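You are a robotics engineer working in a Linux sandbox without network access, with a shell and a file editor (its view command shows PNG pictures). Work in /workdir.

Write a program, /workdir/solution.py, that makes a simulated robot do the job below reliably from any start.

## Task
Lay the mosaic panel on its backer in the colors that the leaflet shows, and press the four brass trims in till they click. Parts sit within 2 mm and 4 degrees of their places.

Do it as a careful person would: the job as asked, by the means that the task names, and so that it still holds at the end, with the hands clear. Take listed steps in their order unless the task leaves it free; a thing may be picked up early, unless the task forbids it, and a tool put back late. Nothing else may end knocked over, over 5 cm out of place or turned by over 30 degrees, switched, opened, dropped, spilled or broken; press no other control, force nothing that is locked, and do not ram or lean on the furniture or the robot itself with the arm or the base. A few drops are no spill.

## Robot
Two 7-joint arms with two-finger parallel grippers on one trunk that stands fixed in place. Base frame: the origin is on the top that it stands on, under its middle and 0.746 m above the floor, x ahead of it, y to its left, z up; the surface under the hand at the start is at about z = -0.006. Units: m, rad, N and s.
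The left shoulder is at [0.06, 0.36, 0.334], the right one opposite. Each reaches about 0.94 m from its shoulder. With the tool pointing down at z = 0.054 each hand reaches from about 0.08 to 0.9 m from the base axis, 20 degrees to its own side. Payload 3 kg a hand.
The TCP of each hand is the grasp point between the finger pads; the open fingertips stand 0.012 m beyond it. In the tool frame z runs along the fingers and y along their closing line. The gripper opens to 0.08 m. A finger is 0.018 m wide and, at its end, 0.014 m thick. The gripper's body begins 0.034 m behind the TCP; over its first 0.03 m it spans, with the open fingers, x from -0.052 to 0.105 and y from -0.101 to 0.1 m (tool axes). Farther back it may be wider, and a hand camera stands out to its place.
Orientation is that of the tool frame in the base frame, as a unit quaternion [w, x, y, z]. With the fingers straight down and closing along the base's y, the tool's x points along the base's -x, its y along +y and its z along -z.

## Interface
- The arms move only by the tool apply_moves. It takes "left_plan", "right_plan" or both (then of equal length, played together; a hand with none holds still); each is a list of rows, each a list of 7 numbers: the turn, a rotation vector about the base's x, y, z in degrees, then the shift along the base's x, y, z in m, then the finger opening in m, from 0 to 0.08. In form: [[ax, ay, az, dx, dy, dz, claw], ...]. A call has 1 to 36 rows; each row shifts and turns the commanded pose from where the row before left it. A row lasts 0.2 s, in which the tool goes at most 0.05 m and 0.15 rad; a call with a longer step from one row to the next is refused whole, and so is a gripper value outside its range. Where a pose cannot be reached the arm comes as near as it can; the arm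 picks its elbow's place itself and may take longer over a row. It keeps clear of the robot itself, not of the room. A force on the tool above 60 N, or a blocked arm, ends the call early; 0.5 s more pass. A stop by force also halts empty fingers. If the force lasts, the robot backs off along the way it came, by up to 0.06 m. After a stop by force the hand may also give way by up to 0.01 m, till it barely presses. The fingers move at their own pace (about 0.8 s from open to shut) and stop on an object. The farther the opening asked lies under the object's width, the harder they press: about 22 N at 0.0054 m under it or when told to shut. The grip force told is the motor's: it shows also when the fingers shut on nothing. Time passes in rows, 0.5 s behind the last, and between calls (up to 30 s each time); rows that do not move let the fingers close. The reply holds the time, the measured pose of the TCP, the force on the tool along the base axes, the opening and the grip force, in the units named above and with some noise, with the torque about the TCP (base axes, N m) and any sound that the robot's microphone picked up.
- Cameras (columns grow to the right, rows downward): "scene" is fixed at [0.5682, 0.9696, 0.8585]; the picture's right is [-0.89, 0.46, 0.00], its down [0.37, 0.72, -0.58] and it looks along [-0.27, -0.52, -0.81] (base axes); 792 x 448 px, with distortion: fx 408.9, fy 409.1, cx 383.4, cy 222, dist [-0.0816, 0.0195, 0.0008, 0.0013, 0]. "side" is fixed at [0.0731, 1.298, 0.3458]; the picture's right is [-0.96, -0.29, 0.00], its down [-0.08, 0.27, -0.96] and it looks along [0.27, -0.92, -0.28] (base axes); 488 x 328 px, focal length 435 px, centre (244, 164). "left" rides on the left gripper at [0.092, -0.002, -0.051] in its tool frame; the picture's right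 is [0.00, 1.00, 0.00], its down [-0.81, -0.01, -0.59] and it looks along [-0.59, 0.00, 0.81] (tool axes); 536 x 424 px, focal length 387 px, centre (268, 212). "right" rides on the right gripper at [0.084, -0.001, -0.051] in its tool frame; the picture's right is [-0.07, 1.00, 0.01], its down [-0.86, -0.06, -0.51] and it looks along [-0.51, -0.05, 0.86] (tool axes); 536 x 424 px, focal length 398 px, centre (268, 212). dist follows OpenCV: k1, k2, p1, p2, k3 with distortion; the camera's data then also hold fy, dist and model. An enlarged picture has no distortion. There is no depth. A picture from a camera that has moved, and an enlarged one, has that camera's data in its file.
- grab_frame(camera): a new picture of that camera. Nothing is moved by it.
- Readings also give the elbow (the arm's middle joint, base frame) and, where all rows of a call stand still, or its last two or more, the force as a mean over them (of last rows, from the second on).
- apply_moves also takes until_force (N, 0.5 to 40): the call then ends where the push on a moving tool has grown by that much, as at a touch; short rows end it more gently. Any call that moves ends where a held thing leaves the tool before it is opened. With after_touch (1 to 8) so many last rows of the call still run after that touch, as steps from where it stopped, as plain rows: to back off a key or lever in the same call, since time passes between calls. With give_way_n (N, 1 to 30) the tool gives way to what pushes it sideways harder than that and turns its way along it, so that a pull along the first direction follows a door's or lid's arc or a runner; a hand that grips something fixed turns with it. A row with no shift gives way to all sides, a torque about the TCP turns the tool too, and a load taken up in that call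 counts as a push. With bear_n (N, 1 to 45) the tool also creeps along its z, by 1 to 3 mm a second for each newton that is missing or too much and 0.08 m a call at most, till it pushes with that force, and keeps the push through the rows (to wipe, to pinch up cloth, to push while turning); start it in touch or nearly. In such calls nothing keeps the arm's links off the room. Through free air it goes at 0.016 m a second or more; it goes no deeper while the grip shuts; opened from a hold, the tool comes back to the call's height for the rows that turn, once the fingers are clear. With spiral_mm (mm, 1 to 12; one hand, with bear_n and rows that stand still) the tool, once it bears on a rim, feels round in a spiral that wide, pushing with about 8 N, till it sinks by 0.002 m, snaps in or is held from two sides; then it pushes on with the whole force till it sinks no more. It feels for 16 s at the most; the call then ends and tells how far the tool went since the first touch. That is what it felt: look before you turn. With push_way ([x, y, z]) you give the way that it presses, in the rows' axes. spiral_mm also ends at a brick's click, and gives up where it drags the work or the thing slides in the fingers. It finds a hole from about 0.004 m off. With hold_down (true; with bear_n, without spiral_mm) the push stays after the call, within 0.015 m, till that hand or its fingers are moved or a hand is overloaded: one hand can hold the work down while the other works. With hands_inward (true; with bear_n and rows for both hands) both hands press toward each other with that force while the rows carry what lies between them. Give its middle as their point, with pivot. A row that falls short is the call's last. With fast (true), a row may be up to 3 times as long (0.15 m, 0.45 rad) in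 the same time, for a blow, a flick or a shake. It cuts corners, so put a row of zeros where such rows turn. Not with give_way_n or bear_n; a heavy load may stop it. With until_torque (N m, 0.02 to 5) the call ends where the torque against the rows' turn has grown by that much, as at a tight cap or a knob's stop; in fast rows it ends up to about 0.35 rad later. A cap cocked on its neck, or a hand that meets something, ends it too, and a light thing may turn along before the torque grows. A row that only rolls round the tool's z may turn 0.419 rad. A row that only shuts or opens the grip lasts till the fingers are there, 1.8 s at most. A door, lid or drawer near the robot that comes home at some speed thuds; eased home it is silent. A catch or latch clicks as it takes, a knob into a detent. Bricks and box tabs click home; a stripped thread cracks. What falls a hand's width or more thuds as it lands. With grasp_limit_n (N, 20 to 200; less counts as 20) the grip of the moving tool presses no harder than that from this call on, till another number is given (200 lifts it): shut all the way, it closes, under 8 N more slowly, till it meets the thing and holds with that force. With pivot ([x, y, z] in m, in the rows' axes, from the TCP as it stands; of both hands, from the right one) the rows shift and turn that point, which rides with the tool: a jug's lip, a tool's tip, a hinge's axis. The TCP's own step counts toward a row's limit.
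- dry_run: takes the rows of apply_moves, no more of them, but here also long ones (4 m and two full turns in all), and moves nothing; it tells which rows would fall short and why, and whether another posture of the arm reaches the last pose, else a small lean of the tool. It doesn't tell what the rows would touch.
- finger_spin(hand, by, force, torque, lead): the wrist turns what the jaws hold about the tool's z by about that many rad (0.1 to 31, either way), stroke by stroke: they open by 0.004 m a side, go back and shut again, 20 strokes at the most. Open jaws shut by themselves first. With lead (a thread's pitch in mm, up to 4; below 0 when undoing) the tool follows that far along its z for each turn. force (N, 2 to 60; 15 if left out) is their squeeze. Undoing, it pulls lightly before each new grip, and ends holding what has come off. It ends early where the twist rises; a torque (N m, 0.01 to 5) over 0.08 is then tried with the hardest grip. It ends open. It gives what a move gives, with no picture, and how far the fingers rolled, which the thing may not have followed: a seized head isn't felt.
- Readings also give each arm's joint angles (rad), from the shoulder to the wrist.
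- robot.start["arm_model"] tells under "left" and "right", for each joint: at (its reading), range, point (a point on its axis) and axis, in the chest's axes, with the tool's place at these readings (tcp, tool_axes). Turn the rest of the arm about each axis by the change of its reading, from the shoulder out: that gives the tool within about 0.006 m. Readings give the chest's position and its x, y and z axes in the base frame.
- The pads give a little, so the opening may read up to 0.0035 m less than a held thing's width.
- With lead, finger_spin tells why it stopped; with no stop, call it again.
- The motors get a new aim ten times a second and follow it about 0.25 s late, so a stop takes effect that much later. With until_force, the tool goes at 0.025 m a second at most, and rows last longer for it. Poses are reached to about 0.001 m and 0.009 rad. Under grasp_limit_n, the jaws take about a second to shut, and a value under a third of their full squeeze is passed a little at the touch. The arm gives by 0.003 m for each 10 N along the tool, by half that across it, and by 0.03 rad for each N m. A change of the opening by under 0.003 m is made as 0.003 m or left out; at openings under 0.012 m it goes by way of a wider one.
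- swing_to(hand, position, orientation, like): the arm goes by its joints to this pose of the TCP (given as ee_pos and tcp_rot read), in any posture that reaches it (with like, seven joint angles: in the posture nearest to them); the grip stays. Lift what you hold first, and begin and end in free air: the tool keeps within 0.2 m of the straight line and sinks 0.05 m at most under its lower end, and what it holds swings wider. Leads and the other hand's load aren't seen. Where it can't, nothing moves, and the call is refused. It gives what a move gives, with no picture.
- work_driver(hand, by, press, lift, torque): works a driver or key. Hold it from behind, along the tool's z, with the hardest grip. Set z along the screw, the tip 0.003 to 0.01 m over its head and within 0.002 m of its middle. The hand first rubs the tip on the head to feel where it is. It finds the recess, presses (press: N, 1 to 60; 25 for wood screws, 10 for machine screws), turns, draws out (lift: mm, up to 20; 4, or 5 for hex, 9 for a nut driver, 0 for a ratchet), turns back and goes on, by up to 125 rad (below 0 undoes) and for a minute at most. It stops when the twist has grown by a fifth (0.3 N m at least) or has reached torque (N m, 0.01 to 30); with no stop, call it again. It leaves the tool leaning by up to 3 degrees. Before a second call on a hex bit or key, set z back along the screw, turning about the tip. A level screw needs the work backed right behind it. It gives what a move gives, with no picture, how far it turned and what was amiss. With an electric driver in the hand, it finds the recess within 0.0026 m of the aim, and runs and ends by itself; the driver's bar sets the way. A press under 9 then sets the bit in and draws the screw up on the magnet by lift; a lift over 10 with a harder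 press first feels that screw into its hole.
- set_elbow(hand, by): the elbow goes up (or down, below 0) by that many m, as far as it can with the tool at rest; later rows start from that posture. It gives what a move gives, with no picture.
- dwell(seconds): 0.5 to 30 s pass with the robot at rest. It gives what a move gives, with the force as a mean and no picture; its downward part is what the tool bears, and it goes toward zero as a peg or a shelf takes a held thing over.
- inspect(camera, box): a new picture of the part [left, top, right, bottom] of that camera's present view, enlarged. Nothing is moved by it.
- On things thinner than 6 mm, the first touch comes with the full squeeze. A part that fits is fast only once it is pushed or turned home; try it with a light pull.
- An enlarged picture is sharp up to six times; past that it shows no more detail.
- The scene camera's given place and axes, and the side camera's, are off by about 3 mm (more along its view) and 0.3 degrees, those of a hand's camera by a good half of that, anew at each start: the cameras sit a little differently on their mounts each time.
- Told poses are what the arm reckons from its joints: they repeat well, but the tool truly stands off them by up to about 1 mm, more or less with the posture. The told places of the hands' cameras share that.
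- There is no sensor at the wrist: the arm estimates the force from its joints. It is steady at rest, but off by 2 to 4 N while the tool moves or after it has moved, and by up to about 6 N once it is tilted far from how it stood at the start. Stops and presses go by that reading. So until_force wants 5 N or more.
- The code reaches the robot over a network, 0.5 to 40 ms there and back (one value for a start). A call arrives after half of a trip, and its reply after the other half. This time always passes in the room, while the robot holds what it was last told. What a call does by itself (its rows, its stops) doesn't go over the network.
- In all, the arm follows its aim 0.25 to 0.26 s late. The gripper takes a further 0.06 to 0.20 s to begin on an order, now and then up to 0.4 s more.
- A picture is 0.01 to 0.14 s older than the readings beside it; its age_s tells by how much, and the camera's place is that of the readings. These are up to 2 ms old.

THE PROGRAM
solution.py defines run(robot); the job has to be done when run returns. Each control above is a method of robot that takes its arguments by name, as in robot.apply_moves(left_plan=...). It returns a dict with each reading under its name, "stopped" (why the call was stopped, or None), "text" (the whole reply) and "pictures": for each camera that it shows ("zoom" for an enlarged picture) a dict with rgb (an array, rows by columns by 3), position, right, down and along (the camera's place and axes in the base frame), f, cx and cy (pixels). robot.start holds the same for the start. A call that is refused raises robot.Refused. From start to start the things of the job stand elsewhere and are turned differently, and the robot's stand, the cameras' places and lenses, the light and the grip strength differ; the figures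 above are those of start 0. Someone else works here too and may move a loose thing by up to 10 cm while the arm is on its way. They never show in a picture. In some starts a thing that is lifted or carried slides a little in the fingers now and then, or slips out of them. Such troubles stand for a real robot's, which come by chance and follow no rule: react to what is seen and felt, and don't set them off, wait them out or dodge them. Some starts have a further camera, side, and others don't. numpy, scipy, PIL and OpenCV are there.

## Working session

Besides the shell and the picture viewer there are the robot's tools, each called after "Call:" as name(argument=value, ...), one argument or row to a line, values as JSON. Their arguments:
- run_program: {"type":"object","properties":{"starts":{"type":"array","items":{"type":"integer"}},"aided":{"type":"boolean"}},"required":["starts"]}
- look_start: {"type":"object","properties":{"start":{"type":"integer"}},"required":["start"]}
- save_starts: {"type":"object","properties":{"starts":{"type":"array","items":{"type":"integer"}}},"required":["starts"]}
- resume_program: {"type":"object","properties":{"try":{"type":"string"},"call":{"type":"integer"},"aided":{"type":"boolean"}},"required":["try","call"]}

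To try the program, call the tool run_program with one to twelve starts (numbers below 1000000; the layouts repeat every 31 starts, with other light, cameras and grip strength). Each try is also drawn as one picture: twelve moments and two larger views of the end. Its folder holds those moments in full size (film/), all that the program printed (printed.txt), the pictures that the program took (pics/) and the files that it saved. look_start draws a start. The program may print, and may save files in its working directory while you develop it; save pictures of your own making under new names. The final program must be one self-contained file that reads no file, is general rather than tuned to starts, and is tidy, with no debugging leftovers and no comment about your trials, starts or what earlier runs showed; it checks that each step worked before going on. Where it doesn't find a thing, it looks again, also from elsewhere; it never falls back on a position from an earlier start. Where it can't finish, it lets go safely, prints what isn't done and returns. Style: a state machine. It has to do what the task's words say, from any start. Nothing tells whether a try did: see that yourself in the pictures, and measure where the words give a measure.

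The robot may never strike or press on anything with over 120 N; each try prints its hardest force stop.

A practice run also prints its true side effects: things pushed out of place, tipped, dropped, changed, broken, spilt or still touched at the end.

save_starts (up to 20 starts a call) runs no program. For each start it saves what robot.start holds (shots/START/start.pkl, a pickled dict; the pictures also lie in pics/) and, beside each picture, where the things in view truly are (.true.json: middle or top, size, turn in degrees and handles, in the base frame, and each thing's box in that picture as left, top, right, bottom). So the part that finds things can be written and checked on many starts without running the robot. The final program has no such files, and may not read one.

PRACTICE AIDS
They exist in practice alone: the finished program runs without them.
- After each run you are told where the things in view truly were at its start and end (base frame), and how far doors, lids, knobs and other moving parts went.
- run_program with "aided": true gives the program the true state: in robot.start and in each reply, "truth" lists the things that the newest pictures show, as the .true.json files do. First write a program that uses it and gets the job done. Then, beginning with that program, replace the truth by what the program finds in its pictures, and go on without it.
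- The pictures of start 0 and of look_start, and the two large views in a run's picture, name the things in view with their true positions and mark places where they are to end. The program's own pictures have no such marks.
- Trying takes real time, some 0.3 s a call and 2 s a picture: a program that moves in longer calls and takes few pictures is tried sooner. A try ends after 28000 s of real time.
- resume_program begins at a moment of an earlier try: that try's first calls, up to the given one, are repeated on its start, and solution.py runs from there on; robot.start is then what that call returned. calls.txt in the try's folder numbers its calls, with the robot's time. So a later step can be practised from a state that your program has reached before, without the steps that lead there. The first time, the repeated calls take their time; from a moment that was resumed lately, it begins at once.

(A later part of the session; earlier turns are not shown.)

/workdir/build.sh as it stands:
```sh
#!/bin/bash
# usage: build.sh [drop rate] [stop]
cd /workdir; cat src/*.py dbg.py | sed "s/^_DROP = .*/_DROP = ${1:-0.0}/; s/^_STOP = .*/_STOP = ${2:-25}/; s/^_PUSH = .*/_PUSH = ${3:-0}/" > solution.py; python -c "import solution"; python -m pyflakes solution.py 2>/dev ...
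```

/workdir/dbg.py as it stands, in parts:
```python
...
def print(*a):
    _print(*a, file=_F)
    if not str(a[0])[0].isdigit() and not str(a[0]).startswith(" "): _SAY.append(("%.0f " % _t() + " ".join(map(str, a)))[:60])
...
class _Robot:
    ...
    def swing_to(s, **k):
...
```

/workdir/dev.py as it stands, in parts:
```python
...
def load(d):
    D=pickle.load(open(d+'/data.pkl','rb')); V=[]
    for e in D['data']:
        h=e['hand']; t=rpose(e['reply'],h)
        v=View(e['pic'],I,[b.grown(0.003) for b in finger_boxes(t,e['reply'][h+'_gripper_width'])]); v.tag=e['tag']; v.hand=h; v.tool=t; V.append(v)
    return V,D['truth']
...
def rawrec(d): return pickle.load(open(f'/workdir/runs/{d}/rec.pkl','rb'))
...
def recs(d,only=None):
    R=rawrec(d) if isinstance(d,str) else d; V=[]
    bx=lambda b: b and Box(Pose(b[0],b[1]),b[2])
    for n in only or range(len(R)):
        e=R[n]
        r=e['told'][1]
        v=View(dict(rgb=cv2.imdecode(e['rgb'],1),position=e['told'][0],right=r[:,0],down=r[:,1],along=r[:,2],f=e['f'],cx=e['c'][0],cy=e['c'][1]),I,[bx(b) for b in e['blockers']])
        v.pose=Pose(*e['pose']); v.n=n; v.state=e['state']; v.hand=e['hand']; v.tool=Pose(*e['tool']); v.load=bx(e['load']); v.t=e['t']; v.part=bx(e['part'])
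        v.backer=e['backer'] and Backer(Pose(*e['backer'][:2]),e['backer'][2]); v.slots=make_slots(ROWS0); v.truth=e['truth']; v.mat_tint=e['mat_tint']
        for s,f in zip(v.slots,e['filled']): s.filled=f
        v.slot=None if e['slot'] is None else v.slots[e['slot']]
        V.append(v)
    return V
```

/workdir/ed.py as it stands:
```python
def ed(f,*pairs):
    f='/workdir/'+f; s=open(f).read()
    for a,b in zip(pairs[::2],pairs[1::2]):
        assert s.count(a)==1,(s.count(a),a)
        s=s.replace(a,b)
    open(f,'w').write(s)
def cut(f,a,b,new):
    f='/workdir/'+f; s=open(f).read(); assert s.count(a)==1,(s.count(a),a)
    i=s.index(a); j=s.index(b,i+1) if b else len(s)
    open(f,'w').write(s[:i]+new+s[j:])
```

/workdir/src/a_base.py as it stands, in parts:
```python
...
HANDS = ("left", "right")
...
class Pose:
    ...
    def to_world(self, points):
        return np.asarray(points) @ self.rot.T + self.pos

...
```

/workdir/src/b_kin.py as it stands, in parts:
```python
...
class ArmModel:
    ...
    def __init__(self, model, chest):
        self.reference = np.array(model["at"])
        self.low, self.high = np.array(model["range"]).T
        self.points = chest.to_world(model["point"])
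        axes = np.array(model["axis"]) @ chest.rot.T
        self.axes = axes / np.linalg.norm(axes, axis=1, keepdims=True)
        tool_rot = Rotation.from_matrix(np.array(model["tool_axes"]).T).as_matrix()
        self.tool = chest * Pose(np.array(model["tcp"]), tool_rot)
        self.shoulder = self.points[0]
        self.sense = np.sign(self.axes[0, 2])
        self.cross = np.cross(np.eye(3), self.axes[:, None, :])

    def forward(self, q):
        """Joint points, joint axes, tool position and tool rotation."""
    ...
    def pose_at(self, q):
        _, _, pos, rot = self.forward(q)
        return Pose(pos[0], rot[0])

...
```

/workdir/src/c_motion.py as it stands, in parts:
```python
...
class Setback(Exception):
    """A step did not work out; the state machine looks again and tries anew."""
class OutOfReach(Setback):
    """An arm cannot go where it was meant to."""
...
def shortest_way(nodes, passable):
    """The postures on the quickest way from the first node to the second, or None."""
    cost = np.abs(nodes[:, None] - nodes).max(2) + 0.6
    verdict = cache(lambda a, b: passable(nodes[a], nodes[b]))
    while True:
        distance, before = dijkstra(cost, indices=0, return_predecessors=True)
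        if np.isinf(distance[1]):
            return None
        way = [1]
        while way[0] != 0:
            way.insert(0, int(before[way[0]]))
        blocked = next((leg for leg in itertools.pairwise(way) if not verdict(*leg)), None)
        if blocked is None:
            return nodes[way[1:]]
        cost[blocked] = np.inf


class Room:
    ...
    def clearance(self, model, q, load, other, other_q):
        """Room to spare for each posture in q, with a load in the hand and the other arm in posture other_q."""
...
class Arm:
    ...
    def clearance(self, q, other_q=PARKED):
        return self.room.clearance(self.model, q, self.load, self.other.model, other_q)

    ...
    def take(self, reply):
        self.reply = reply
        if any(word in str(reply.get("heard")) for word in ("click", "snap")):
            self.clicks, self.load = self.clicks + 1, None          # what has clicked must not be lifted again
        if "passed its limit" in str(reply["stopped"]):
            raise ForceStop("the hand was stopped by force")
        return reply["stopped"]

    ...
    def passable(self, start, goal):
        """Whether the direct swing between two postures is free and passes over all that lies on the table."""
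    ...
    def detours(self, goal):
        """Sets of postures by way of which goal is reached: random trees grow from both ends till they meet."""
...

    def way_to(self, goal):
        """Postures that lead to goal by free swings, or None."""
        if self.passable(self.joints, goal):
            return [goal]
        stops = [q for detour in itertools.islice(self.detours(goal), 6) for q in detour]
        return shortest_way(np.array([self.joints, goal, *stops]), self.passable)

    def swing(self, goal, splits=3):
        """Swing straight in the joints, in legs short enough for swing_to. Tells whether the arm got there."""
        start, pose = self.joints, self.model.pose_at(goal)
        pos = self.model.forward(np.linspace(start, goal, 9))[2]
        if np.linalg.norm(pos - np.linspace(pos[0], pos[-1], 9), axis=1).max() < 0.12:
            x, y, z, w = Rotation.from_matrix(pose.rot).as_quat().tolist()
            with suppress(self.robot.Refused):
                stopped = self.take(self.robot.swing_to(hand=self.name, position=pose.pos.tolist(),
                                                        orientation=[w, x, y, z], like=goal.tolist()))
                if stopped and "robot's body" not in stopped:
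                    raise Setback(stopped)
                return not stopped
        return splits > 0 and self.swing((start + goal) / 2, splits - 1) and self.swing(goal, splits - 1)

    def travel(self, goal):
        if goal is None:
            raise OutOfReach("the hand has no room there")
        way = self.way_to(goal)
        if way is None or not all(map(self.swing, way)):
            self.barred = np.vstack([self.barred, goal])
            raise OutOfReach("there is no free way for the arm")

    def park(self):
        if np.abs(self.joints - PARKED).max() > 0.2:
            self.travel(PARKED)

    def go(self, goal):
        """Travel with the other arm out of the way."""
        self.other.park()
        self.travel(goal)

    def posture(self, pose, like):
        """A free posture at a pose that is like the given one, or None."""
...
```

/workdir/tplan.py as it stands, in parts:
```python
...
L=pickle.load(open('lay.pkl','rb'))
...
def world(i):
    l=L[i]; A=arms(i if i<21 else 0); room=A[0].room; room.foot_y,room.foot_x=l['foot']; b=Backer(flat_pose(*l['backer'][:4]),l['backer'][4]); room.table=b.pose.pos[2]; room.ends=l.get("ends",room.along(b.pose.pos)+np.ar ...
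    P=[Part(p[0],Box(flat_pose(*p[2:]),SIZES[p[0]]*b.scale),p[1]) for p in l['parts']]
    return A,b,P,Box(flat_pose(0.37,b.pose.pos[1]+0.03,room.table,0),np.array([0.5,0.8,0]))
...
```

Call:
run_program(
  starts=[62,68,76,85],
  aided=true,
)

```text
start 62: the program ran to its end; ended at 1251 s after 831 calls; force stops 1, the hardest at 60 N; side effects: none; picture: runs/046_start62/film.png
truly, at the start (base frame, m): ribbed backer middle [0.407, 0.365, 0.002], turned -104.0 degrees; long white tile middle [0.406, 0.744, -0.001], turned -88.0 degrees; short black tile middle [0.393, 0.149, -0.001], turned -87.0 degrees; medium brown tile middle [0.355, 0.728, -0.001], turned -113.0 degrees; medium green tile middle [0.308, 0.113, -0.001], turned -167.0 degrees; long brown tile middle [0.521, 0.712, -0.001], turned -98.0 degrees; short white tile middle [0.329, 0.187, -0.001], turned -112.0 degrees; short brown tile middle [0.293, 0.2, -0.001], turned -107.0 degrees; medium white tile middle [0.284, 0.774, -0.001], turned -117.0 degrees; long black tile middle [0.339, 0.613, -0.001], turned 76.0 degrees; long green tile middle [0.434, 0.134, -0.001], turned 85.0 degrees; medium black tile middle [0.386, 0.561, -0.001], turned -123.0 degrees; short brown tile middle [0.195, 0.235, -0.001], turned -92.0 degrees; medium brown tile middle [0.219, 0.587, -0.001], turned -118.0 degrees; short green tile middle [0.459, 0.668, -0.001], turned 121.0 degrees; long white tile middle [0.5, 0.593, -0.001], turned 94.0 degrees
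truly, at the end (base frame, m): ribbed backer middle [0.398, 0.368, 0.002], turned -105.0 degrees; long white tile middle [0.461, 0.412, 0.01], turned -105.0 degrees; short black tile middle [0.444, 0.344, 0.01], turned -105.0 degrees; medium brown tile middle [0.427, 0.286, 0.01], turned -105.0 degrees; medium green tile middle [0.44, 0.43, 0.01], turned -105.0 degrees; long brown tile middle [0.419, 0.35, 0.01], turned -105.0 degrees; short white tile middle [0.4, 0.282, 0.01], turned -105.0 degrees; short brown tile middle [0.419, 0.448, 0.01], turned -105.0 degrees; medium white tile middle [0.404, 0.391, 0.01], turned -105.0 degrees; long black tile middle [0.382, 0.31, 0.01], turned 75.0 degrees; long green tile middle [0.389, 0.432, 0.01], turned 75.0 degrees; medium black tile middle [0.367, 0.353, 0.01], turned -105.0 degrees; short brown tile middle [0.352, 0.295, 0.01], turned -105.0 degrees; medium brown tile middle [0.368, 0.449, 0.01], turned -105.0 degrees; short green tile middle [0.352, 0.393, 0.01], turned 75.0 degrees; long white tile middle [0.334, 0.323, 0.01], turned -105.0 degrees
3 852 place: stopped (left hand): the held thing left the tool; 886 pick: the short tile is not held as it should be; 1251 The mosaic is laid and all four trims have clicked.

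start 68: the program ran to its end; ended at 1317 s after 864 calls; force stops 0; side effects: none; picture: runs/046_start68/film.png
truly, at the start (base frame, m): ribbed backer middle [0.369, -0.094, -0.002], turned -98.0 degrees; long white tile middle [0.354, 0.259, -0.004], turned 78.0 degrees; short black tile middle [0.239, -0.307, -0.004], turned 80.0 degrees; medium brown tile middle [0.365, 0.157, -0.004], turned -103.0 degrees; medium green tile middle [0.251, 0.104, -0.004], turned -78.0 degrees; long brown tile middle [0.31, 0.283, -0.004], turned -94.0 degrees; short white tile middle [0.366, -0.281, -0.004], turned -93.0 degrees; short brown tile middle [0.329, -0.364, -0.004], turned -170.0 degrees; medium white tile middle [0.171, 0.271, -0.004], turned -60.0 degrees; long black tile middle [0.259, 0.221, -0.004], turned -67.0 degrees; long green tile middle [0.403, 0.272, -0.004], turned -85.0 degrees; medium black tile middle [0.45, -0.315, -0.004], turned 92.0 degrees; short brown tile middle [0.162, -0.278, -0.004], turned -88.0 degrees; medium brown tile middle [0.441, 0.161, -0.004], turned -95.0 degrees; short green tile middle [0.319, -0.268, -0.004], turned -88.0 degrees; long white tile middle [0.117, 0.088, -0.004], turned 94.0 degrees
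truly, at the end (base frame, m): ribbed backer middle [0.367, -0.09, -0.002], turned -97.0 degrees; long white tile middle [0.424, -0.036, 0.007], turned 83.0 degrees; short black tile middle [0.416, -0.107, 0.007], turned -97.0 degrees; medium brown tile middle [0.408, -0.167, 0.007], turned -97.0 degrees; medium green tile middle [0.4, -0.021, 0.007], turned -97.0 degrees; long brown tile middle [0.39, -0.105, 0.007], turned -97.0 degrees; short white tile middle [0.382, -0.176, 0.007], turned -97.0 degrees; short brown tile middle [0.376, -0.007, 0.007], turned -97.0 degrees; medium white tile middle [0.369, -0.067, 0.007], turned -97.0 degrees; long black tile middle [0.36, -0.149, 0.007], turned -97.0 degrees; long green tile middle [0.349, -0.027, 0.007], turned -97.0 degrees; medium black tile middle [0.339, -0.11, 0.007], turned 83.0 degrees; short brown tile middle [0.331, -0.169, 0.007], turned -97.0 degrees; medium brown tile middle [0.326, -0.013, 0.007], turned -97.0 degrees; short green tile middle [0.318, -0.073, 0.007], turned -97.0 degrees; long white tile middle [0.309, -0.143, 0.007], turned 83.0 degrees
3 358 place: stopped (right hand): the held thing left the too; 805 drag: the brown short tile is not where it was; 1317 The mosaic is laid and all four trims have clicked.

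start 76: the program ran to its end; ended at 1272 s after 833 calls; force stops 0; side effects: none; picture: runs/046_start76/film.png
truly, at the start (base frame, m): ribbed backer middle [0.401, 0.397, -0.001], turned -94.0 degrees; long white tile middle [0.243, 0.574, -0.004], turned 86.0 degrees; short black tile middle [0.285, 0.199, -0.004], turned 85.0 degrees; medium brown tile middle [0.509, 0.749, -0.004], turned -103.0 degrees; medium green tile middle [0.196, 0.175, -0.004], turned 74.0 degrees; long brown tile middle [0.125, 0.506, -0.004], turned -75.0 degrees; short white tile middle [0.147, 0.731, -0.004], turned -115.0 degrees; short brown tile middle [0.329, 0.793, -0.004], turned 100.0 degrees; medium white tile middle [0.377, 0.174, -0.004], turned -102.0 degrees; long black tile middle [0.386, 0.762, -0.004], turned -79.0 degrees; long green tile middle [0.363, 0.623, -0.004], turned 102.0 degrees; medium black tile middle [0.33, 0.2, -0.004], turned -94.0 degrees; short brown tile middle [0.442, 0.186, -0.004], turned -96.0 degrees; medium brown tile middle [0.425, 0.641, -0.004], turned 82.0 degrees; short green tile middle [0.452, 0.765, -0.004], turned 55.0 degrees; long white tile middle [0.478, 0.625, -0.004], turned 89.0 degrees
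truly, at the end (base frame, m): ribbed backer middle [0.391, 0.397, -0.001], turned -94.0 degrees; long white tile middle [0.452, 0.462, 0.008], turned 86.0 degrees; short black tile middle [0.448, 0.381, 0.008], turned 86.0 degrees; medium brown tile middle [0.339, 0.484, 0.008], turned -94.0 degrees; medium green tile middle [0.425, 0.477, 0.008], turned -94.0 degrees; long brown tile middle [0.418, 0.383, 0.008], turned -94.0 degrees; short white tile middle [0.412, 0.301, 0.008], turned 86.0 degrees; short brown tile middle [0.397, 0.493, 0.008], turned 86.0 degrees; medium white tile middle [0.392, 0.424, 0.008], turned -94.0 degrees; long black tile middle [0.386, 0.33, 0.008], turned -94.0 degrees; long green tile middle [0.367, 0.468, 0.008], turned 86.0 degrees; medium black tile middle [0.36, 0.373, 0.008], turned -94.0 degrees; short brown tile middle [0.355, 0.305, 0.008], turned -94.0 degrees; medium brown tile middle [0.442, 0.312, 0.008], turned 86.0 degrees; short green tile middle [0.334, 0.415, 0.008], turned -94.0 degrees; long white tile middle [0.328, 0.333, 0.008], turned 86.0 degrees
3 206 drag: the brass long trim is not where it was; 1092 drag: the brass long trim is not where it was; 1272 The mosaic is laid and all four trims have clicked.

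start 85: the program ran to its end; ended at 4266 s after 1734 calls; force stops 2, the hardest at 119 N; side effects: none; picture: runs/046_start85/film.png
truly, at the start (base frame, m): ribbed backer middle [0.357, -0.001, -0.001], turned -89.0 degrees; long white tile middle [0.276, -0.307, -0.004], turned 17.0 degrees; short black tile middle [0.312, -0.179, -0.004], turned -68.0 degrees; medium brown tile middle [0.417, 0.35, -0.004], turned 63.0 degrees; medium green tile middle [0.157, -0.186, -0.004], turned 74.0 degrees; long brown tile middle [0.448, 0.229, -0.004], turned -86.0 degrees; short white tile middle [0.369, -0.177, -0.004], turned -74.0 degrees; short brown tile middle [0.272, -0.208, -0.004], turned -92.0 degrees; medium white tile middle [0.216, 0.226, -0.004], turned -94.0 degrees; long black tile middle [0.132, 0.211, -0.004], turned -106.0 degrees; long green tile middle [0.325, 0.383, -0.004], turned 86.0 degrees; medium black tile middle [0.205, 0.348, -0.004], turned 109.0 degrees; short brown tile middle [0.284, 0.357, -0.004], turned -89.0 degrees; medium brown tile middle [0.36, 0.343, -0.004], turned -94.0 degrees; short green tile middle [0.419, -0.193, -0.004], turned -63.0 degrees; long white tile middle [0.274, 0.233, -0.004], turned -88.0 degrees
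truly, at the end (base frame, m): ribbed backer middle [0.173, -0.025, -0.001], turned -71.0 degrees; long white tile middle [0.202, 0.05, 0.008], turned 108.0 degrees; short black tile middle [0.226, -0.021, 0.008], turned -71.0 degrees; medium brown tile middle [0.417, 0.35, -0.004], turned 63.0 degrees; medium green tile middle [0.045, -0.217, -0.004], turned -97.0 degrees; long brown tile middle [0.448, 0.229, -0.004], turned -86.0 degrees; short white tile middle [0.32, -0.203, -0.004], turned -86.0 degrees; short brown tile middle [0.165, -0.218, -0.004], turned -161.0 degrees; medium white tile middle [0.216, 0.226, -0.004], turned -94.0 degrees; long black tile middle [0.132, 0.211, -0.004], turned -106.0 degrees; long green tile middle [0.325, 0.383, -0.004], turned 86.0 degrees; medium black tile middle [0.205, 0.348, -0.004], turned 109.0 degrees; short brown tile middle [0.284, 0.357, -0.004], turned -89.0 degrees; medium brown tile middle [0.36, 0.343, -0.004], turned -94.0 degrees; short green tile middle [0.393, -0.215, -0.004], turned -91.0 degrees; long white tile middle [0.29, 0.233, -0.004], turned -88.0 degrees
10 3663 choose: no brown medium tile of step 2 is to be seen; 4252 fish: the short tile was not caught; 4266 Not done: brown medium tile of step 2, green medium til
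```

```bash
cd /workdir && for d in runs/046_*; do echo == $d; grep -v "^ *[0-9#]\|touch\|width\|press\|snap\|REFUSED" $d/log.txt | cut -c1-120 | grep -v "parts\|backer \[\|true\|heard" | head -20; grep LEEWAY $d/log.txt | cut -c1-130; done
```

```text
== runs/046_start62
    PUSHED brown long tile [ 0.559  0.712 -0.001] 6 lean 18 0.0
    PUSHED white long tile [ 0.539  0.594 -0.001] 6 lean 18 0.0
    PUSHED green long tile [ 0.487  0.134 -0.001] 6 lean 18 0.0
    PUSHED brass short trim [0.431 0.045 0.002] 6 lean 0 0.0
place: stopped (left hand): the held thing left the tool; the commanded pose is now the measured one
pick: the short tile is not held as it should be
The mosaic is laid and all four trims have clicked.
 722.9 CHOOSE right drag None long tile [0.487 0.134] [-0.09   0.008] lean 18 cost 0.7 cpu 25.5 LEEWAY
== runs/046_start68
    PUSHED brass short trim [ 0.427 -0.444 -0.001] 6 lean 0 0.0
    PUSHED black medium tile [ 0.481 -0.315 -0.004] 6 lean 18 0.0
    PUSHED brown medium tile [ 0.476  0.162 -0.004] 6 lean 18 0.0
    PUSHED green long tile [ 0.476  0.272 -0.004] 6 lean 18 0.0
place: stopped (right hand): the held thing left the tool; the commanded pose is now the measured one
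drag: the brown short tile is not where it was
The mosaic is laid and all four trims have clicked.
== runs/046_start76
    PUSHED brass short trim [ 0.432  0.105 -0.   ] 6 lean 0 0.0
    PUSHED brass short trim [ 0.43   0.033 -0.   ] 6 lean 0 0.0
    PUSHED brown medium tile [ 0.533  0.75  -0.004] 6 lean 18 0.0
    PUSHED brown short tile [ 0.494  0.186 -0.004] 6 lean 18 0.0
drag: the brass long trim is not where it was
drag: the brass long trim is not where it was
The mosaic is laid and all four trims have clicked.
== runs/046_start85
gauge: the hand was stopped by force
gauge: the hand was stopped by force
    PUSHED white long tile [ 0.29   0.233 -0.003] 6 lean 18 0.0
    PUSHED green short tile [ 0.394 -0.215 -0.003] 6 lean 18 0.0
fish: the short tile was not caught
shove: the fingers felt nothing under them
pick: the long tile is not held as it should be
fish: the medium tile was not caught
shove: the fingers felt nothing under them
choose: no brown medium tile of step 2 is to be seen
fish: the short tile was not caught
Not done: brown medium tile of step 2, green medium tile of step 3, brown long tile of step 3, white short tile of step 
```

```bash
cd /workdir && head -40 runs/046_start85/log.txt | cut -c1-170; grep -n "limit" runs/046_start85/calls.txt | head -3 | cut -c1-400; sed -n 1,5p runs/046_start85/calls.txt | cut -c1-200
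```

```text
   0.0 clear
   9.3 find
  15.3 scout
  38.6 gauge
    touch 7.1 over table, 12.2 over lowest
    heard None | stopped stopped (right hand): the force on the tool passed its limit at 73 N (
gauge: the hand was stopped by force
  92.5 let_go
  95.5 find
 103.5 scout
 133.5 gauge
    touch 15.6 over table, 12.2 over lowest
    heard None | stopped stopped (right hand): the force on the tool passed its limit at 119 N 
gauge: the hand was stopped by force
 191.4 let_go
 194.4 find
 205.0 scout
 235.7 gauge
    touch 15.5 over table, 12.0 over lowest
    backer [ 0.1717 -0.0247 -0.0079] -71.30 deg scale 0.9560 [array([1.7, 1.4, 0.5]), array([-1.3, -1.4, -3.5])]
 301.8 survey
    parts 12 of 19, cpu 15.9
    touch 12.5 over table, 10.9 over lowest
    PUSHED white long tile [ 0.29   0.233 -0.003] 6 lean 18 0.0
    touch 12.6 over table, 11.0 over lowest
    PUSHED green short tile [ 0.394 -0.215 -0.003] 6 lean 18 0.0
    #55 stray brown 70 0.38 (array([ 0.134, -0.116,  0.029]), 'yaw 158 tilt 8 h 22')
    #55 stray brown 94 0.56 (array([ 0.126, -0.089,  0.026]), 'yaw 108 tilt 9 h 22')
    #55 stray brown 46 0.38 (array([ 0.138, -0.13 ,  0.028]), 'yaw 147 tilt 13 h 22')
    #55 stray green 94 0.28 (array([ 0.127, -0.121,  0.025]), 'yaw 150 tilt 3 h 22')
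    #55 stray brass 248 0.00 None
    #58 stray brown 70 0.30 (array([0.072, 0.033, 0.02 ]), 'yaw 74 tilt 9 h 10')
    #58 stray brown 94 0.33 (array([ 0.143, -0.141,  0.022]), 'yaw 158 tilt 5 h 22')
    #58 stray brown 46 0.53 (array([ 0.254, -0.198,  0.019]), 'yaw 100 tilt 6 h 10')
      true [ 0.262 -0.209  0.004] -81.0 0
    #58 stray green 94 0.33 (array([ 0.037, -0.244,  0.018]), 'yaw -0 tilt 7 h 22')
    #58 stray brass 248 0.44 (array([ 0.113, -0.117,  0.022]), 'yaw 109 tilt 2 h 15')
    #61 stray brown 70 0.00 None
      true [0.417 0.35  0.004] 63.0 0
      true [0.36  0.343 0.004] -94.0 0
1 0.7 s apply_moves
2 1.9 s apply_moves
3 4.6 s swing_to
4 6.7 s swing_to
5 9.3 s swing_to
```

View /workdir/runs/046_start85/film.png

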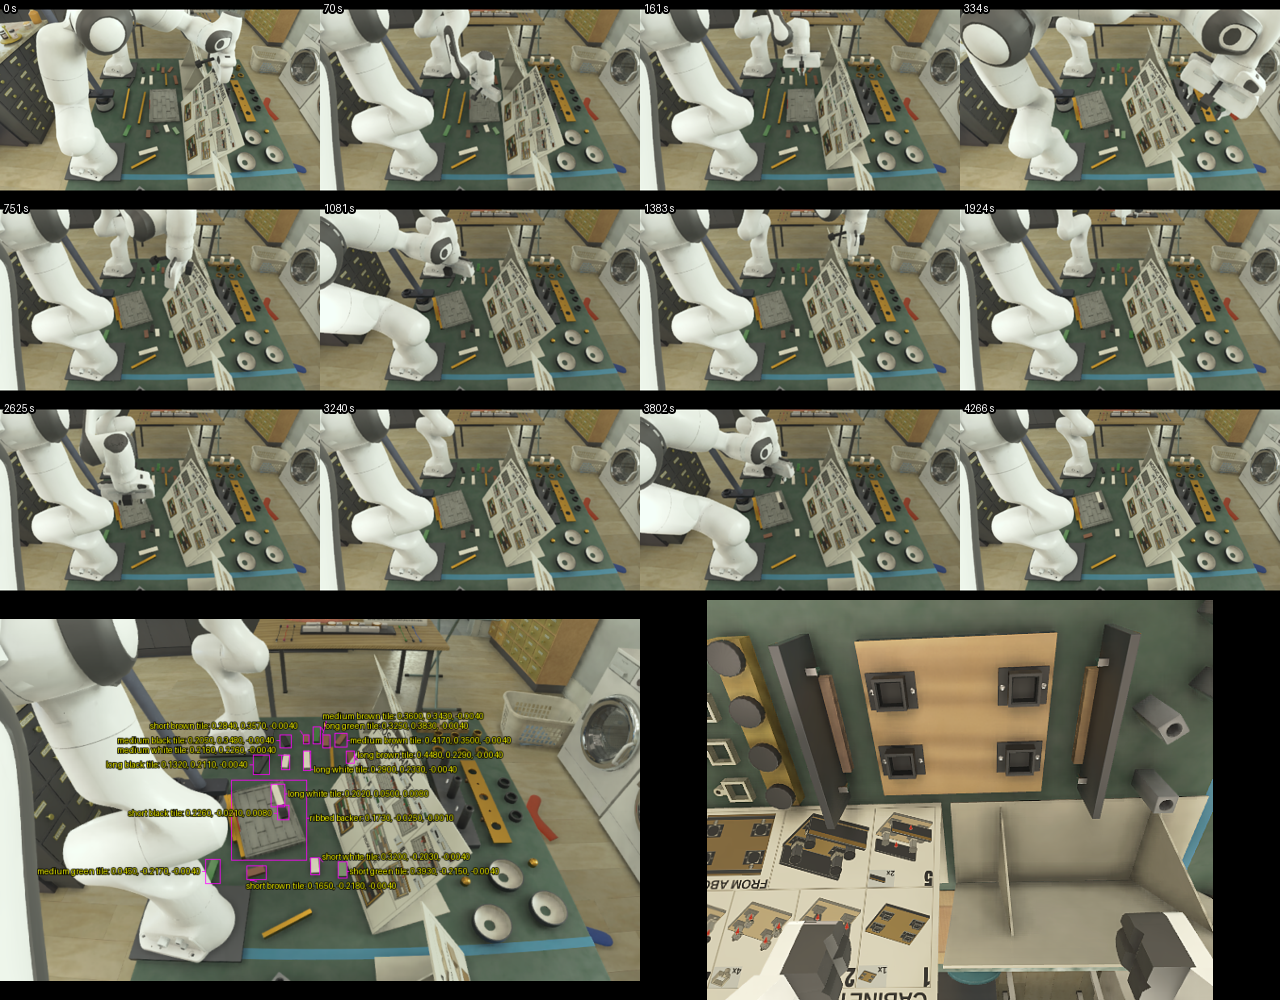

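```bash
cd /workdir && cat > t89.py <<'E'
from tplan import *
A,b,P,bench=world(23)
for e in pickle.load(open('runs/046_start85/sw.pkl','rb')):
    if 72<e['t']<95 or 170<e['t']<194:
        a=A[HANDS.index(e['hand'])]; q=np.linspace(e['q0'],e['like'],9); p=a.model.forward(q)[2]
        print('%.1f'%e['t'],e['hand'],np.round(e['position'],3),np.round(e['like'],2),'q1' in e and (e['q1']-e['like']).round(2),'minz %.3f'%p[:,2].min(), e.get('refused','')[:50])
        if 'limit' in e.get('text',''): print('   q0',e['q0'],'\n   q1',e['q1'],a.model.forward(e['q1'])[2]); print(e['text'][:600].replace('\n',' | '))
E
python t89.py
```

```text
73.2 left [0.483 0.479 0.407] [-0.55 -0.4   0.22  2.28  0.14  1.24 -0.36] [ 0.02  0.   -0.02 -0.01 -0.    0.01  0.  ] minz 0.342 
75.2 left [0.194 0.841 0.446] [-1.3  -0.2   0.    2.    0.    1.34 -1.3 ] [ 0.04 -0.   -0.04 -0.   -0.01  0.    0.01] minz 0.409 
77.3 right [ 0.62  -0.423  0.393] [-0.85  0.48  1.12  1.51 -0.67  1.88 -2.44] [-0.    0.01  0.01 -0.   -0.01  0.01  0.01] minz 0.374 
80.4 right [ 0.607 -0.234  0.581] [-0.47  1.17  2.3   1.03 -1.33  2.43 -3.59] [ 1.58 -0.64 -3.75  0.07  1.96 -0.37  5.3 ] minz 0.394 
86.7 right [ 0.606 -0.193  0.224] [ 0.41  0.4  -0.14  1.76  0.1   1.36 -0.9 ] [ 0.   -0.01 -0.02 -0.02  0.02  0.02 -0.02] minz 0.224 
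90.9 right [0.365 0.024 0.166] [-0.29  0.28  1.17  2.41 -0.42  0.66 -3.51] [ 0.57  0.1  -1.14 -0.63  0.49  0.67  2.3 ] minz 0.165 
   q0 [ 0.408  0.398 -0.159  1.735  0.124  1.381 -0.92 ] 
   q1 [ 0.279  0.374  0.031  1.777  0.07   1.332 -1.215] [[ 0.6014 -0.1734  0.2327]]
time_s: 92.5 | left_ee_pos: [0.1938, 0.8409, 0.4464] | left_tcp_rot: [-0.001, 0.001, 1.0, 0.002] | left_ft_force: [1.2, -0.4, 0.0] | left_torque: [-0.01, -0.02, 0.06] | left_gripper_width: 0.0 | left_grasp_force: 45.0 | left_joint angles: [-1.258, -0.201, -0.037, 2.0, -0.01, 1.34, -1.293] | left_elbow: [0.0631, 0.378, 0.6601] | right_ee_pos: [0.6014, -0.1734, 0.2328] | right_tcp_rot: [-0.136, -0.67, 0.722, 0.108] | right_ft_force: [-0.5, -1.6, 0.3] | right_torque: [0.08, -0.07, -0.05] | right_gripper_width: 0.0799 | right_grasp_force: 0.1 | right_joint angles: [0.279, 0.374, 0.031, 1.777, 0.07, 1.332, -1.215] | right_elbow: 
170.1 left [0.481 0.474 0.407] [-0.54 -0.41  0.23  2.29  0.14  1.24 -0.36] [-0.03  0.    0.02 -0.01  0.01  0.01 -0.01] minz 0.339 
172.2 left [0.194 0.841 0.446] [-1.3  -0.2   0.    2.    0.    1.34 -1.3 ] [ 0.05  0.   -0.05 -0.   -0.    0.    0.  ] minz 0.406 
174.3 right [ 0.613 -0.419  0.374] [-0.86  0.5   1.12  1.55 -0.66  1.88 -2.44] [-0.01 -0.    0.01  0.01 -0.   -0.    0.  ] minz 0.358 
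178.1 right [ 0.603 -0.224  0.569] [-0.48  1.2   2.3   1.1  -1.31  2.42 -3.59] [-1.45 -1.77 -0.71  0.07  1.96 -0.38  5.25] minz 0.374 
184.3 right [ 0.587 -0.168  0.446] [-1.11 -0.16  1.39  1.81  0.13  1.34 -0.93] [ 0.07  0.05 -0.05 -0.   -0.05 -0.    0.03] minz 0.446 
188.5 right [0.352 0.026 0.166] [-0.29  0.25  1.19  2.44 -0.38  0.65 -3.51] [-0.36 -0.17  0.11 -0.26  0.23  0.25  1.04] minz 0.166 
   q0 [-1.038 -0.11   1.34   1.805  0.08   1.339 -0.894] 
   q1 [-0.649  0.08   1.293  2.178 -0.154  0.899 -2.471] [[ 0.5046 -0.0427  0.2858]]
time_s: 191.4 | left_ee_pos: [0.1942, 0.8408, 0.4466] | left_tcp_rot: [0.002, 0.003, 1.0, 0.0] | left_ft_force: [-1.3, -1.0, 0.5] | left_torque: [0.28, -0.14, 0.04] | left_gripper_width: 0.0 | left_grasp_force: 43.4 | left_joint angles: [-1.246, -0.199, -0.047, 1.998, -0.007, 1.342, -1.297] | left_elbow: [0.0621, 0.3791, 0.6599] | right_ee_pos: [0.5047, -0.0423, 0.2863] | right_tcp_rot: [0.004, 0.999, 0.032, 0.033] | right_ft_force: [-0.3, -0.4, 0.3] | right_torque: [0.02, -0.02, -0.01] | right_gripper_width: 0.0799 | right_grasp_force: 0.1 | right_joint angles: [-0.649, 0.08, 1.293, 2.178, -0.154, 0.899, -2.471] | right_elb
```

```bash
cd /workdir && cat > t90.py <<'E'
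from tplan import *
A,b,P,bench=world(23)
for a in A: print(a.model.low,a.model.high)
E=[]
for f in sorted(glob.glob('runs/*/sw.pkl')):
    for e in pickle.load(open(f,'rb')): e['run']=f.split('/')[1]; E.append(e)
ok=[e for e in E if 'q1' in e and 'stopped' not in e.get('text','')]
print(len(E),len(ok),sum('refused' in e for e in E))
d=np.array([np.abs(e['q1']-e['like']).max() for e in ok]); print(np.percentile(d,[50,90,99,99.9]),[(t,(d>t).sum().item()) for t in (0.1,0.15,0.2,0.3,0.5,1)])
for i in np.argsort(-d)[:22]:
    e=ok[i]; print(e['run'],'%.0f'%e['t'],e['hand'][0],np.round(e['position'],2),np.round(e['like'],2),(e['q1']-e['like']).round(1))
Q=np.array([e['like'] for e in ok]); print(np.percentile(Q,[0,0.1,1,50,99,99.9,100],axis=0).round(2))
pickle.dump([{k:v for k,v in e.items() if k!='text'}|{'stopped':'stopped' in e.get('text','')} for e in E],open('o90.pkl','wb'))
E
python t90.py; python - <<'E'
import pickle
for e in pickle.load(open('/workdir/runs/046_start85/sw.pkl','rb')):
    if 80<e['t']<81 or 188<e['t']<189: print(e['text'][700:].replace('\n',' | '))
E
```

```text
[-2.8623 -1.7279 -2.8623  0.1047 -2.8623 -0.576  -3.6477] [2.8623 1.7279 2.8623 3.0369 2.8623 3.1241 2.0769]
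[-2.8623 -1.7279 -2.8623  0.1047 -2.8623 -0.576  -3.6477] [2.8623 1.7279 2.8623 3.0369 2.8623 3.1241 2.0769]
24791 24225 516
[0.0218 0.0718 0.2424 0.4878] [(0.1, 1420), (0.15, 683), (0.2, 376), (0.3, 145), (0.5, 17), (1, 3)]
046_start85 80 r [ 0.61 -0.23  0.58] [-0.47  1.17  2.3   1.03 -1.33  2.43 -3.59] [ 1.6 -0.6 -3.8  0.1  2.  -0.4  5.3]
046_start85 178 r [ 0.6  -0.22  0.57] [-0.48  1.2   2.3   1.1  -1.31  2.42 -3.59] [-1.4 -1.8 -0.7  0.1  2.  -0.4  5.2]
044_start23 84 r [ 0.61 -0.23  0.56] [-0.57  1.18  2.23  1.16 -1.26  2.33 -3.59] [-1.3 -1.8 -0.7  0.1  1.9 -0.4  5.2]
045_start207 367 l [0.43 0.54 0.13] [-0.46 -0.01 -0.    2.7   0.    0.45 -0.28] [ 0.9 -0.  -0.9  0.  -0.   0.   0. ]
045_start207 928 l [0.34 0.46 0.07] [-1.15 -0.01  0.83  3.02  0.06  0.12 -0.43] [ 0.6  0.  -0.6  0.  -0.  -0.   0. ]
029_start3 78 r [0.43 0.24 0.57] [ 1.03  0.87  0.59  0.18 -0.78  1.93 -2.65] [-0.1 -0.3 -0.2  0.6  0.3 -0.3  0.1]
045_start223 1656 l [ 0.47 -0.01  0.36] [ 0.02 -0.02  0.71  2.02  0.01  1.14 -0.07] [ 0.6  0.  -0.6 -0.  -0.   0.   0. ]
034_start3 78 r [0.43 0.24 0.57] [ 1.03  0.87  0.59  0.18 -0.79  1.93 -2.65] [-0.1 -0.3 -0.3  0.6  0.4 -0.2  0.1]
028_start3 78 r [0.43 0.24 0.57] [ 1.03  0.87  0.59  0.18 -0.78  1.93 -2.66] [-0.1 -0.3 -0.2  0.6  0.3 -0.2  0.1]
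044_start27 848 l [0.47 0.31 0.14] [ 0.13 -0.   -0.    2.67  0.    0.47 -0.07] [-0.6  0.   0.6 -0.   0.   0.  -0. ]
030_start3 75 r [0.43 0.24 0.57] [ 1.03  0.87  0.59  0.18 -0.78  1.93 -2.66] [-0.1 -0.3 -0.2  0.6  0.3 -0.2  0.1]
046_start68 48 r [ 0.35 -0.14  0.1 ] [0.38 0.02 0.32 2.8  1.47 0.32 0.85] [ 0.5  0.  -0.5 -0.   0.   0.  -0. ]
034_start1 1799 l [ 0.35 -0.11  0.34] [ 0.91  0.01  0.11  2.03 -0.    1.1  -1.44] [-0.5  0.   0.5  0.  -0.  -0.   0. ]
037_start14 444 l [0.21 0.12 0.07] [ 0.47  0.    0.56  2.94 -0.44  0.42 -3.51] [ 0.5 -0.  -0.5 -0.   0.   0.  -0. ]
034_start1 1602 l [ 0.26 -0.17  0.45] [ 0.9   0.01  0.31  1.76 -0.    1.37 -0.91] [-0.5  0.   0.5 -0.  -0.  -0.   0. ]
044_start28 454 r [0.31 0.14 0.38] [ 0.92  0.02  0.18  1.94 -0.    1.19 -2.76] [-0.5  0.   0.5  0.  -0.   0.   0. ]
045_start225 81 r [0.46 0.23 0.57] [ 0.8   0.69  0.69  0.57 -0.77  1.8  -2.35] [ 0.2 -0.1 -0.5  0.   0.4 -0.1 -0.1]
037_start15 29 l [0.57 0.42 0.41] [-0.1  -0.03  0.01  1.86 -0.09  1.5  -0.86] [ 0.5 -0.  -0.5  0.  -0.  -0.   0. ]
027_start3 465 l [0.15 0.69 0.09] [-2.22 -0.03  0.95  2.91  0.09  0.25 -3.01] [ 0.5  0.  -0.5  0.  -0.1 -0.   0. ]
028_start1 2290 r [ 0.57 -0.4   0.41] [-0.08 -0.02  0.03  1.86 -0.08  1.51 -0.83] [ 0.5 -0.  -0.5  0.  -0.   0.   0. ]
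037_start13 1228 r [0.41 0.06 0.35] [ 0.59 -0.02  0.28  2.04  0.01  1.13 -0.59] [ 0.5  0.  -0.5 -0.  -0.   0.   0. ]
034_start1 1502 l [ 0.26 -0.17  0.45] [ 0.89  0.01  0.32  1.76 -0.    1.37 -0.92] [-0.5  0.   0.5  0.  -0.  -0.   0. ]
[[-2.8  -1.61 -2.8   0.16 -2.82 -0.56 -3.64]
 [-1.92 -1.39 -1.56  0.56 -2.8  -0.52 -3.59]
 [-1.3  -1.13 -0.9   1.08 -2.36 -0.39 -3.37]
 [ 0.29 -0.04  0.    2.42 -0.    0.93 -0.76]
 [ 1.53  0.94  0.94  2.98  2.32  1.8   1.72]
 [ 2.31  1.18  1.73  3.01  2.8   2.02  2.02]
 [ 2.8   1.36  2.8   3.03  2.82  2.43  2.04]]
 0.0], [0.0, 0.0, 1.0]]
01], [-0.0001, 1.0, -0.0001], [-0.0001, 0.0001, 1.0]] | stops so far: 2, the hardest at 119 N | stopped (right hand): the force on the tool passed its limit at 119 N (the readings are from after the stop); the commanded pose is now the measured one
```

```bash
cd /workdir && sed -i "s/if 72<e\['t'\]<95 or 170<e\['t'\]<194:/if 189<e['t']<215:/" t89.py && python t89.py; cat > t91.py <<'E'
from dev import *
R=rawrec('046_start85'); idx=[i for i,e in enumerate(R) if 150<e['t']<215]
for i in idx:
    t=[t for t in R[i]['truth'] or [] if 'backer' in t['name']]; print(i,'%.0f'%R[i]['t'],R[i]['hand'],t and t[0]['centre'])
E=pickle.load(open('o90.pkl','rb'))
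import collections
print(collections.Counter(e['refused'][:110] for e in E if 'refused' in e).most_common(5))
for e in E:
    if e['like'][5]>2.05: print(np.round(e['like'],2),'refused' in e,'q1' in e and np.abs(e['q1']-e['like']).max().round(2))
E
python t91.py | uniq; grep -B4 -A1 "limit" runs/046_start62/log.txt | cut -c1-140
```

```text
196.0 right [0.242 0.084 0.374] [ 1.26  0.03 -0.01  1.88 -0.14  1.65 -0.31] [-0.12 -0.    0.12  0.   -0.   -0.    0.01] minz 0.286 
200.5 right [ 0.242 -0.056  0.374] [ 1.14 -0.37 -0.01  2.31 -0.18  1.6  -0.4 ] [-0.  0.  0.  0.  0. -0.  0.] minz 0.374 
205.0 right [ 0.484 -0.413  0.406] [-0.08 -0.28 -0.    2.16 -0.09  1.47 -0.85] [ 0.01  0.   -0.01 -0.   -0.    0.    0.  ] minz 0.374 
209.1 right [ 0.193 -0.841  0.446] [-1.3  -0.2   0.    2.    0.    1.34 -1.3 ] [ 0.05 -0.   -0.05  0.   -0.01 -0.    0.01] minz 0.406 
211.9 left [0.355 0.501 0.437] [-0.41 -0.68  0.05  2.42 -0.13  1.5  -1.2 ] [ 0.01  0.   -0.   -0.   -0.   -0.    0.  ] minz 0.437 
213.9 left [0.244 0.322 0.371] [ 0.42 -1.16  0.14  2.84 -0.26  1.66 -1.1 ] [ 0.01  0.   -0.01 -0.   -0.01  0.    0.01] minz 0.371 
19 150 left [0.343, 0.001, -0.001]
20 154 left [0.343, 0.001, -0.001]
21 157 left [0.343, 0.001, -0.001]
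22 160 left [0.343, 0.001, -0.001]
23 200 right [0.172, -0.025, -0.001]
24 205 right [0.172, -0.025, -0.001]
[('it found no way there; nothing moved', 516)]
[ 0.37  0.4   0.31  0.67 -0.13  2.06 -0.17] False 0.04
[ 0.4   0.48  0.36  0.53 -0.2   2.15 -0.13] True False
[ 0.4   0.48  0.36  0.53 -0.2   2.15 -0.13] False 0.05
[ 0.29  0.41  0.5   0.68 -0.22  2.09 -0.1 ] False 0.05
[-0.84 -0.46  0.54  1.42  0.27  2.11 -1.47] False 0.01
[ 0.87 -0.89  0.42  1.67  0.43  2.27 -1.62] False 0.01
[ 1.65 -1.58 -0.05  2.53 -0.07  2.19 -0.53] True False
[ 1.65 -1.58 -0.05  2.53 -0.07  2.19 -0.53] False 0.01
[ 0.28  0.36  0.64  0.71 -0.25  2.12  0.21] False 0.03
[ 0.05  0.34  0.8   0.78 -0.28  2.11  0.15] False 0.08
[ 0.32  0.48  0.33  0.39 -0.19  2.26 -1.9 ] False 0.12
[ 0.76  0.86  0.87  0.32 -0.78  2.06 -2.1 ] False 0.32
[-0.57  1.18  2.23  1.16 -1.26  2.33 -3.59] False 5.25
[-0.84 -0.45  0.54  1.41  0.26  2.11 -1.46] False 0.02
[-0.11  0.17  0.48  0.86 -0.09  2.13 -0.46] False 0.01
[-0.84 -0.45  0.54  1.41  0.26  2.11 -1.47] False 0.01
[-0.12 -1.01  0.32  2.05  0.3   2.06  0.9 ] False 0.46
[-0.47  1.17  2.3   1.03 -1.33  2.43 -3.59] False 5.3
[-0.48  1.2   2.3   1.1  -1.31  2.42 -3.59] False 5.25
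[-0.05  0.15  0.21  0.68  0.07  2.15 -1.28] False 0.01
[ 0.04 -0.11 -0.01  1.12 -0.    2.13 -1.42] False 0.07
[ 0.85  0.76  0.19  0.24 -0.16  2.14 -0.96] False 0.43
    touch 20.3 over table, 4.0 over lowest
 558.1 CHOOSE left pick black long tile of step 4 long tile [0.339 0.614] [ 0.012 -0.295] lean 0 cost 1.5 cpu 0.2 
 558.1 pick
    #46 box 0.90 d [-0.1 -0.4 -0. ] [ 0.  -0.   1.5]
    heard None | stopped stopped in row 18 (left hand): the force on the tool passed its limit 
    touch 0.2 over table, 6.2 over lowest
```

```bash
cd /workdir && python - <<'E'
import pickle,numpy as np
E=[e for e in pickle.load(open('o90.pkl','rb')) if 'q1' in e and not e['stopped'] and np.abs(e['q1']-e['like']).max()<1]
Q=np.array([e['q1'] for e in E])
for lo in np.arange(-3.7,2.1,0.4):
    m=(Q[:,6]>=lo)&(Q[:,6]<lo+0.4); print('%.1f'%lo,m.sum(),np.sort(Q[m,5])[-3:].round(2))
D=np.array([e['q1']-e['like'] for e in E]); L=np.array([e['like'] for e in E])
for lo,hi in ((0,0.4),(0.4,0.6),(0.6,0.8),(0.8,1.0),(1.0,1.5),(1.5,3.1)):
    m=(L[:,3]>=lo)&(L[:,3]<hi)&(np.abs(L[:,1])>0.15); print('j4',lo,m.sum(),np.percentile(np.abs(D[m]).max(1),[50,90,100]).round(2))
E
```

```text
-3.7 306 [1.72 1.85 1.91]
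-3.3 372 [1.65 1.92 1.93]
-2.9 511 [1.88 1.92 1.93]
-2.5 829 [1.88 1.89 1.89]
-2.1 1201 [1.9  1.9  2.21]
-1.7 1622 [2.12 2.12 2.27]
-1.3 5402 [1.96 1.98 2.14]
-0.9 4899 [2.01 2.03 2.19]
-0.5 4028 [2.06 2.13 2.17]
-0.1 1518 [2.07 2.1  2.11]
0.3 1256 [1.91 1.91 1.96]
0.7 1214 [1.75 1.92 1.94]
1.1 636 [1.71 1.92 1.98]
1.5 346 [1.47 1.48 1.48]
1.9 82 [0.96 1.35 1.4 ]
j4 0 18 [0.29 0.57 0.58]
j4 0.4 37 [0.05 0.1  0.51]
j4 0.6 46 [0.04 0.07 0.11]
j4 0.8 83 [0.02 0.06 0.08]
j4 1.0 916 [0.02 0.05 0.13]
j4 1.5 18430 [0.02 0.06 0.46]
```

```bash
cd /workdir && PYTHONPATH=. python - <<'E'
from ed import *
ed('src/b_kin.py','''        self.points = chest.to_world(model["point"])
''','''        self.high[5] = min(self.high[5], 2.05)      # bent farther, the wrist brings the camera to the forearm
        self.points = chest.to_world(model["point"])
''')
ed('src/c_motion.py','            return nodes[way[1:]]\n','            return nodes[way]\n')
cut('src/c_motion.py','    def way_to(self, goal):','    def park(self):','''    def way_to(self, goal):
        """Postures that lead from the present one to goal by free swings, or None."""
        if self.passable(self.joints, goal):
            return [self.joints, goal]
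        stops = [q for detour in itertools.islice(self.detours(goal), 6) for q in detour]
        return shortest_way(np.array([self.joints, goal, *stops]), self.passable)

    def swing(self, start, goal, splits=3):
        """Swing straight in the joints, in legs short enough for swing_to. Tells whether the arm got there.

        The leg before may have ended in another posture than start; then the way is checked anew.
        """
        if np.abs(self.joints - start).max() > 0.12 and not self.passable(self.joints, goal):
            return False
        way, pose = np.linspace(self.joints, goal, 9), self.model.pose_at(goal)
        pos = self.model.forward(way)[2]
        if np.linalg.norm(pos - np.linspace(pos[0], pos[-1], 9), axis=1).max() < 0.12:
            x, y, z, w = Rotation.from_matrix(pose.rot).as_quat().tolist()
            with suppress(self.robot.Refused):
                stopped = self.take(self.robot.swing_to(hand=self.name, position=pose.pos.tolist(),
                                                        orientation=[w, x, y, z], like=goal.tolist()))
                if stopped and "robot's body" not in stopped:
                    raise Setback(stopped)
                return not stopped
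        return splits > 0 and all(self.swing(*leg, splits - 1) for leg in itertools.pairwise(way[::4]))

    def travel(self, goal):
        if goal is None:
            raise OutOfReach("the hand has no room there")
        for _ in range(3):
            way = self.way_to(goal)
            if way is None:
                break
            if all(self.swing(*leg) for leg in itertools.pairwise(way)):
                return
        self.barred = np.vstack([self.barred, goal])
        raise OutOfReach("there is no free way for the arm")

''')
E
cat > t92.py <<'E'
from tplan import *
# how often did the real legs start off plan, and how free were they?
import collections
n=0; bad=[]
for f in sorted(glob.glob('runs/04[1456]*/sw.pkl')):
    d=f.split('/')[1]; i=int(d.split('start')[1])%31
    try: L[i]=pickle.load(open(f.replace('sw.pkl','lay.pkl'),'rb'))
    except FileNotFoundError: continue
    if d=='046_start85': continue
    A,b,P,bench=world(i)
    for e in pickle.load(open(f,'rb')):
        if 'q1' not in e or e['t']<45: continue
        a=A[HANDS.index(e['hand'])]; n+=1
        c=a.clearance(np.linspace(e['q0'],e['q1'],25),e['other'])
        if c.min()<min(0,c[0],c[-1])-0.002: bad.append((round(c.min(),3).item(),d,round(e['t']),np.abs(e['q1']-e['like']).max().round(2).item(),round(a.clearance(np.linspace(e['q0'],e['like'],25),e['other']).min(),3).item()))
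print(n,len(bad)); [print(x) for x in sorted(bad)[:15]]
E
python t92.py
```

```text
7723 7
(-0.046, '044_start23', 95, 0.02, -0.047)
(-0.019, '041_start18', 1313, 0.21, -0.019)
(-0.008, '046_start62', 664, 0.0, -0.007)
(-0.004, '045_start223', 1556, 0.07, -0.004)
(-0.004, '045_start223', 1565, 0.01, -0.004)
(-0.004, '046_start68', 193, 0.01, -0.004)
(-0.003, '044_start28', 1296, 0.02, -0.003)
```

```bash
cd /workdir && ./build.sh && awk 'length>120' src/*.py; grep -n "^_PUSH\|^_DROP" solution.py
```

```text
2237:_DROP = 0.0
2239:_PUSH = 0
```

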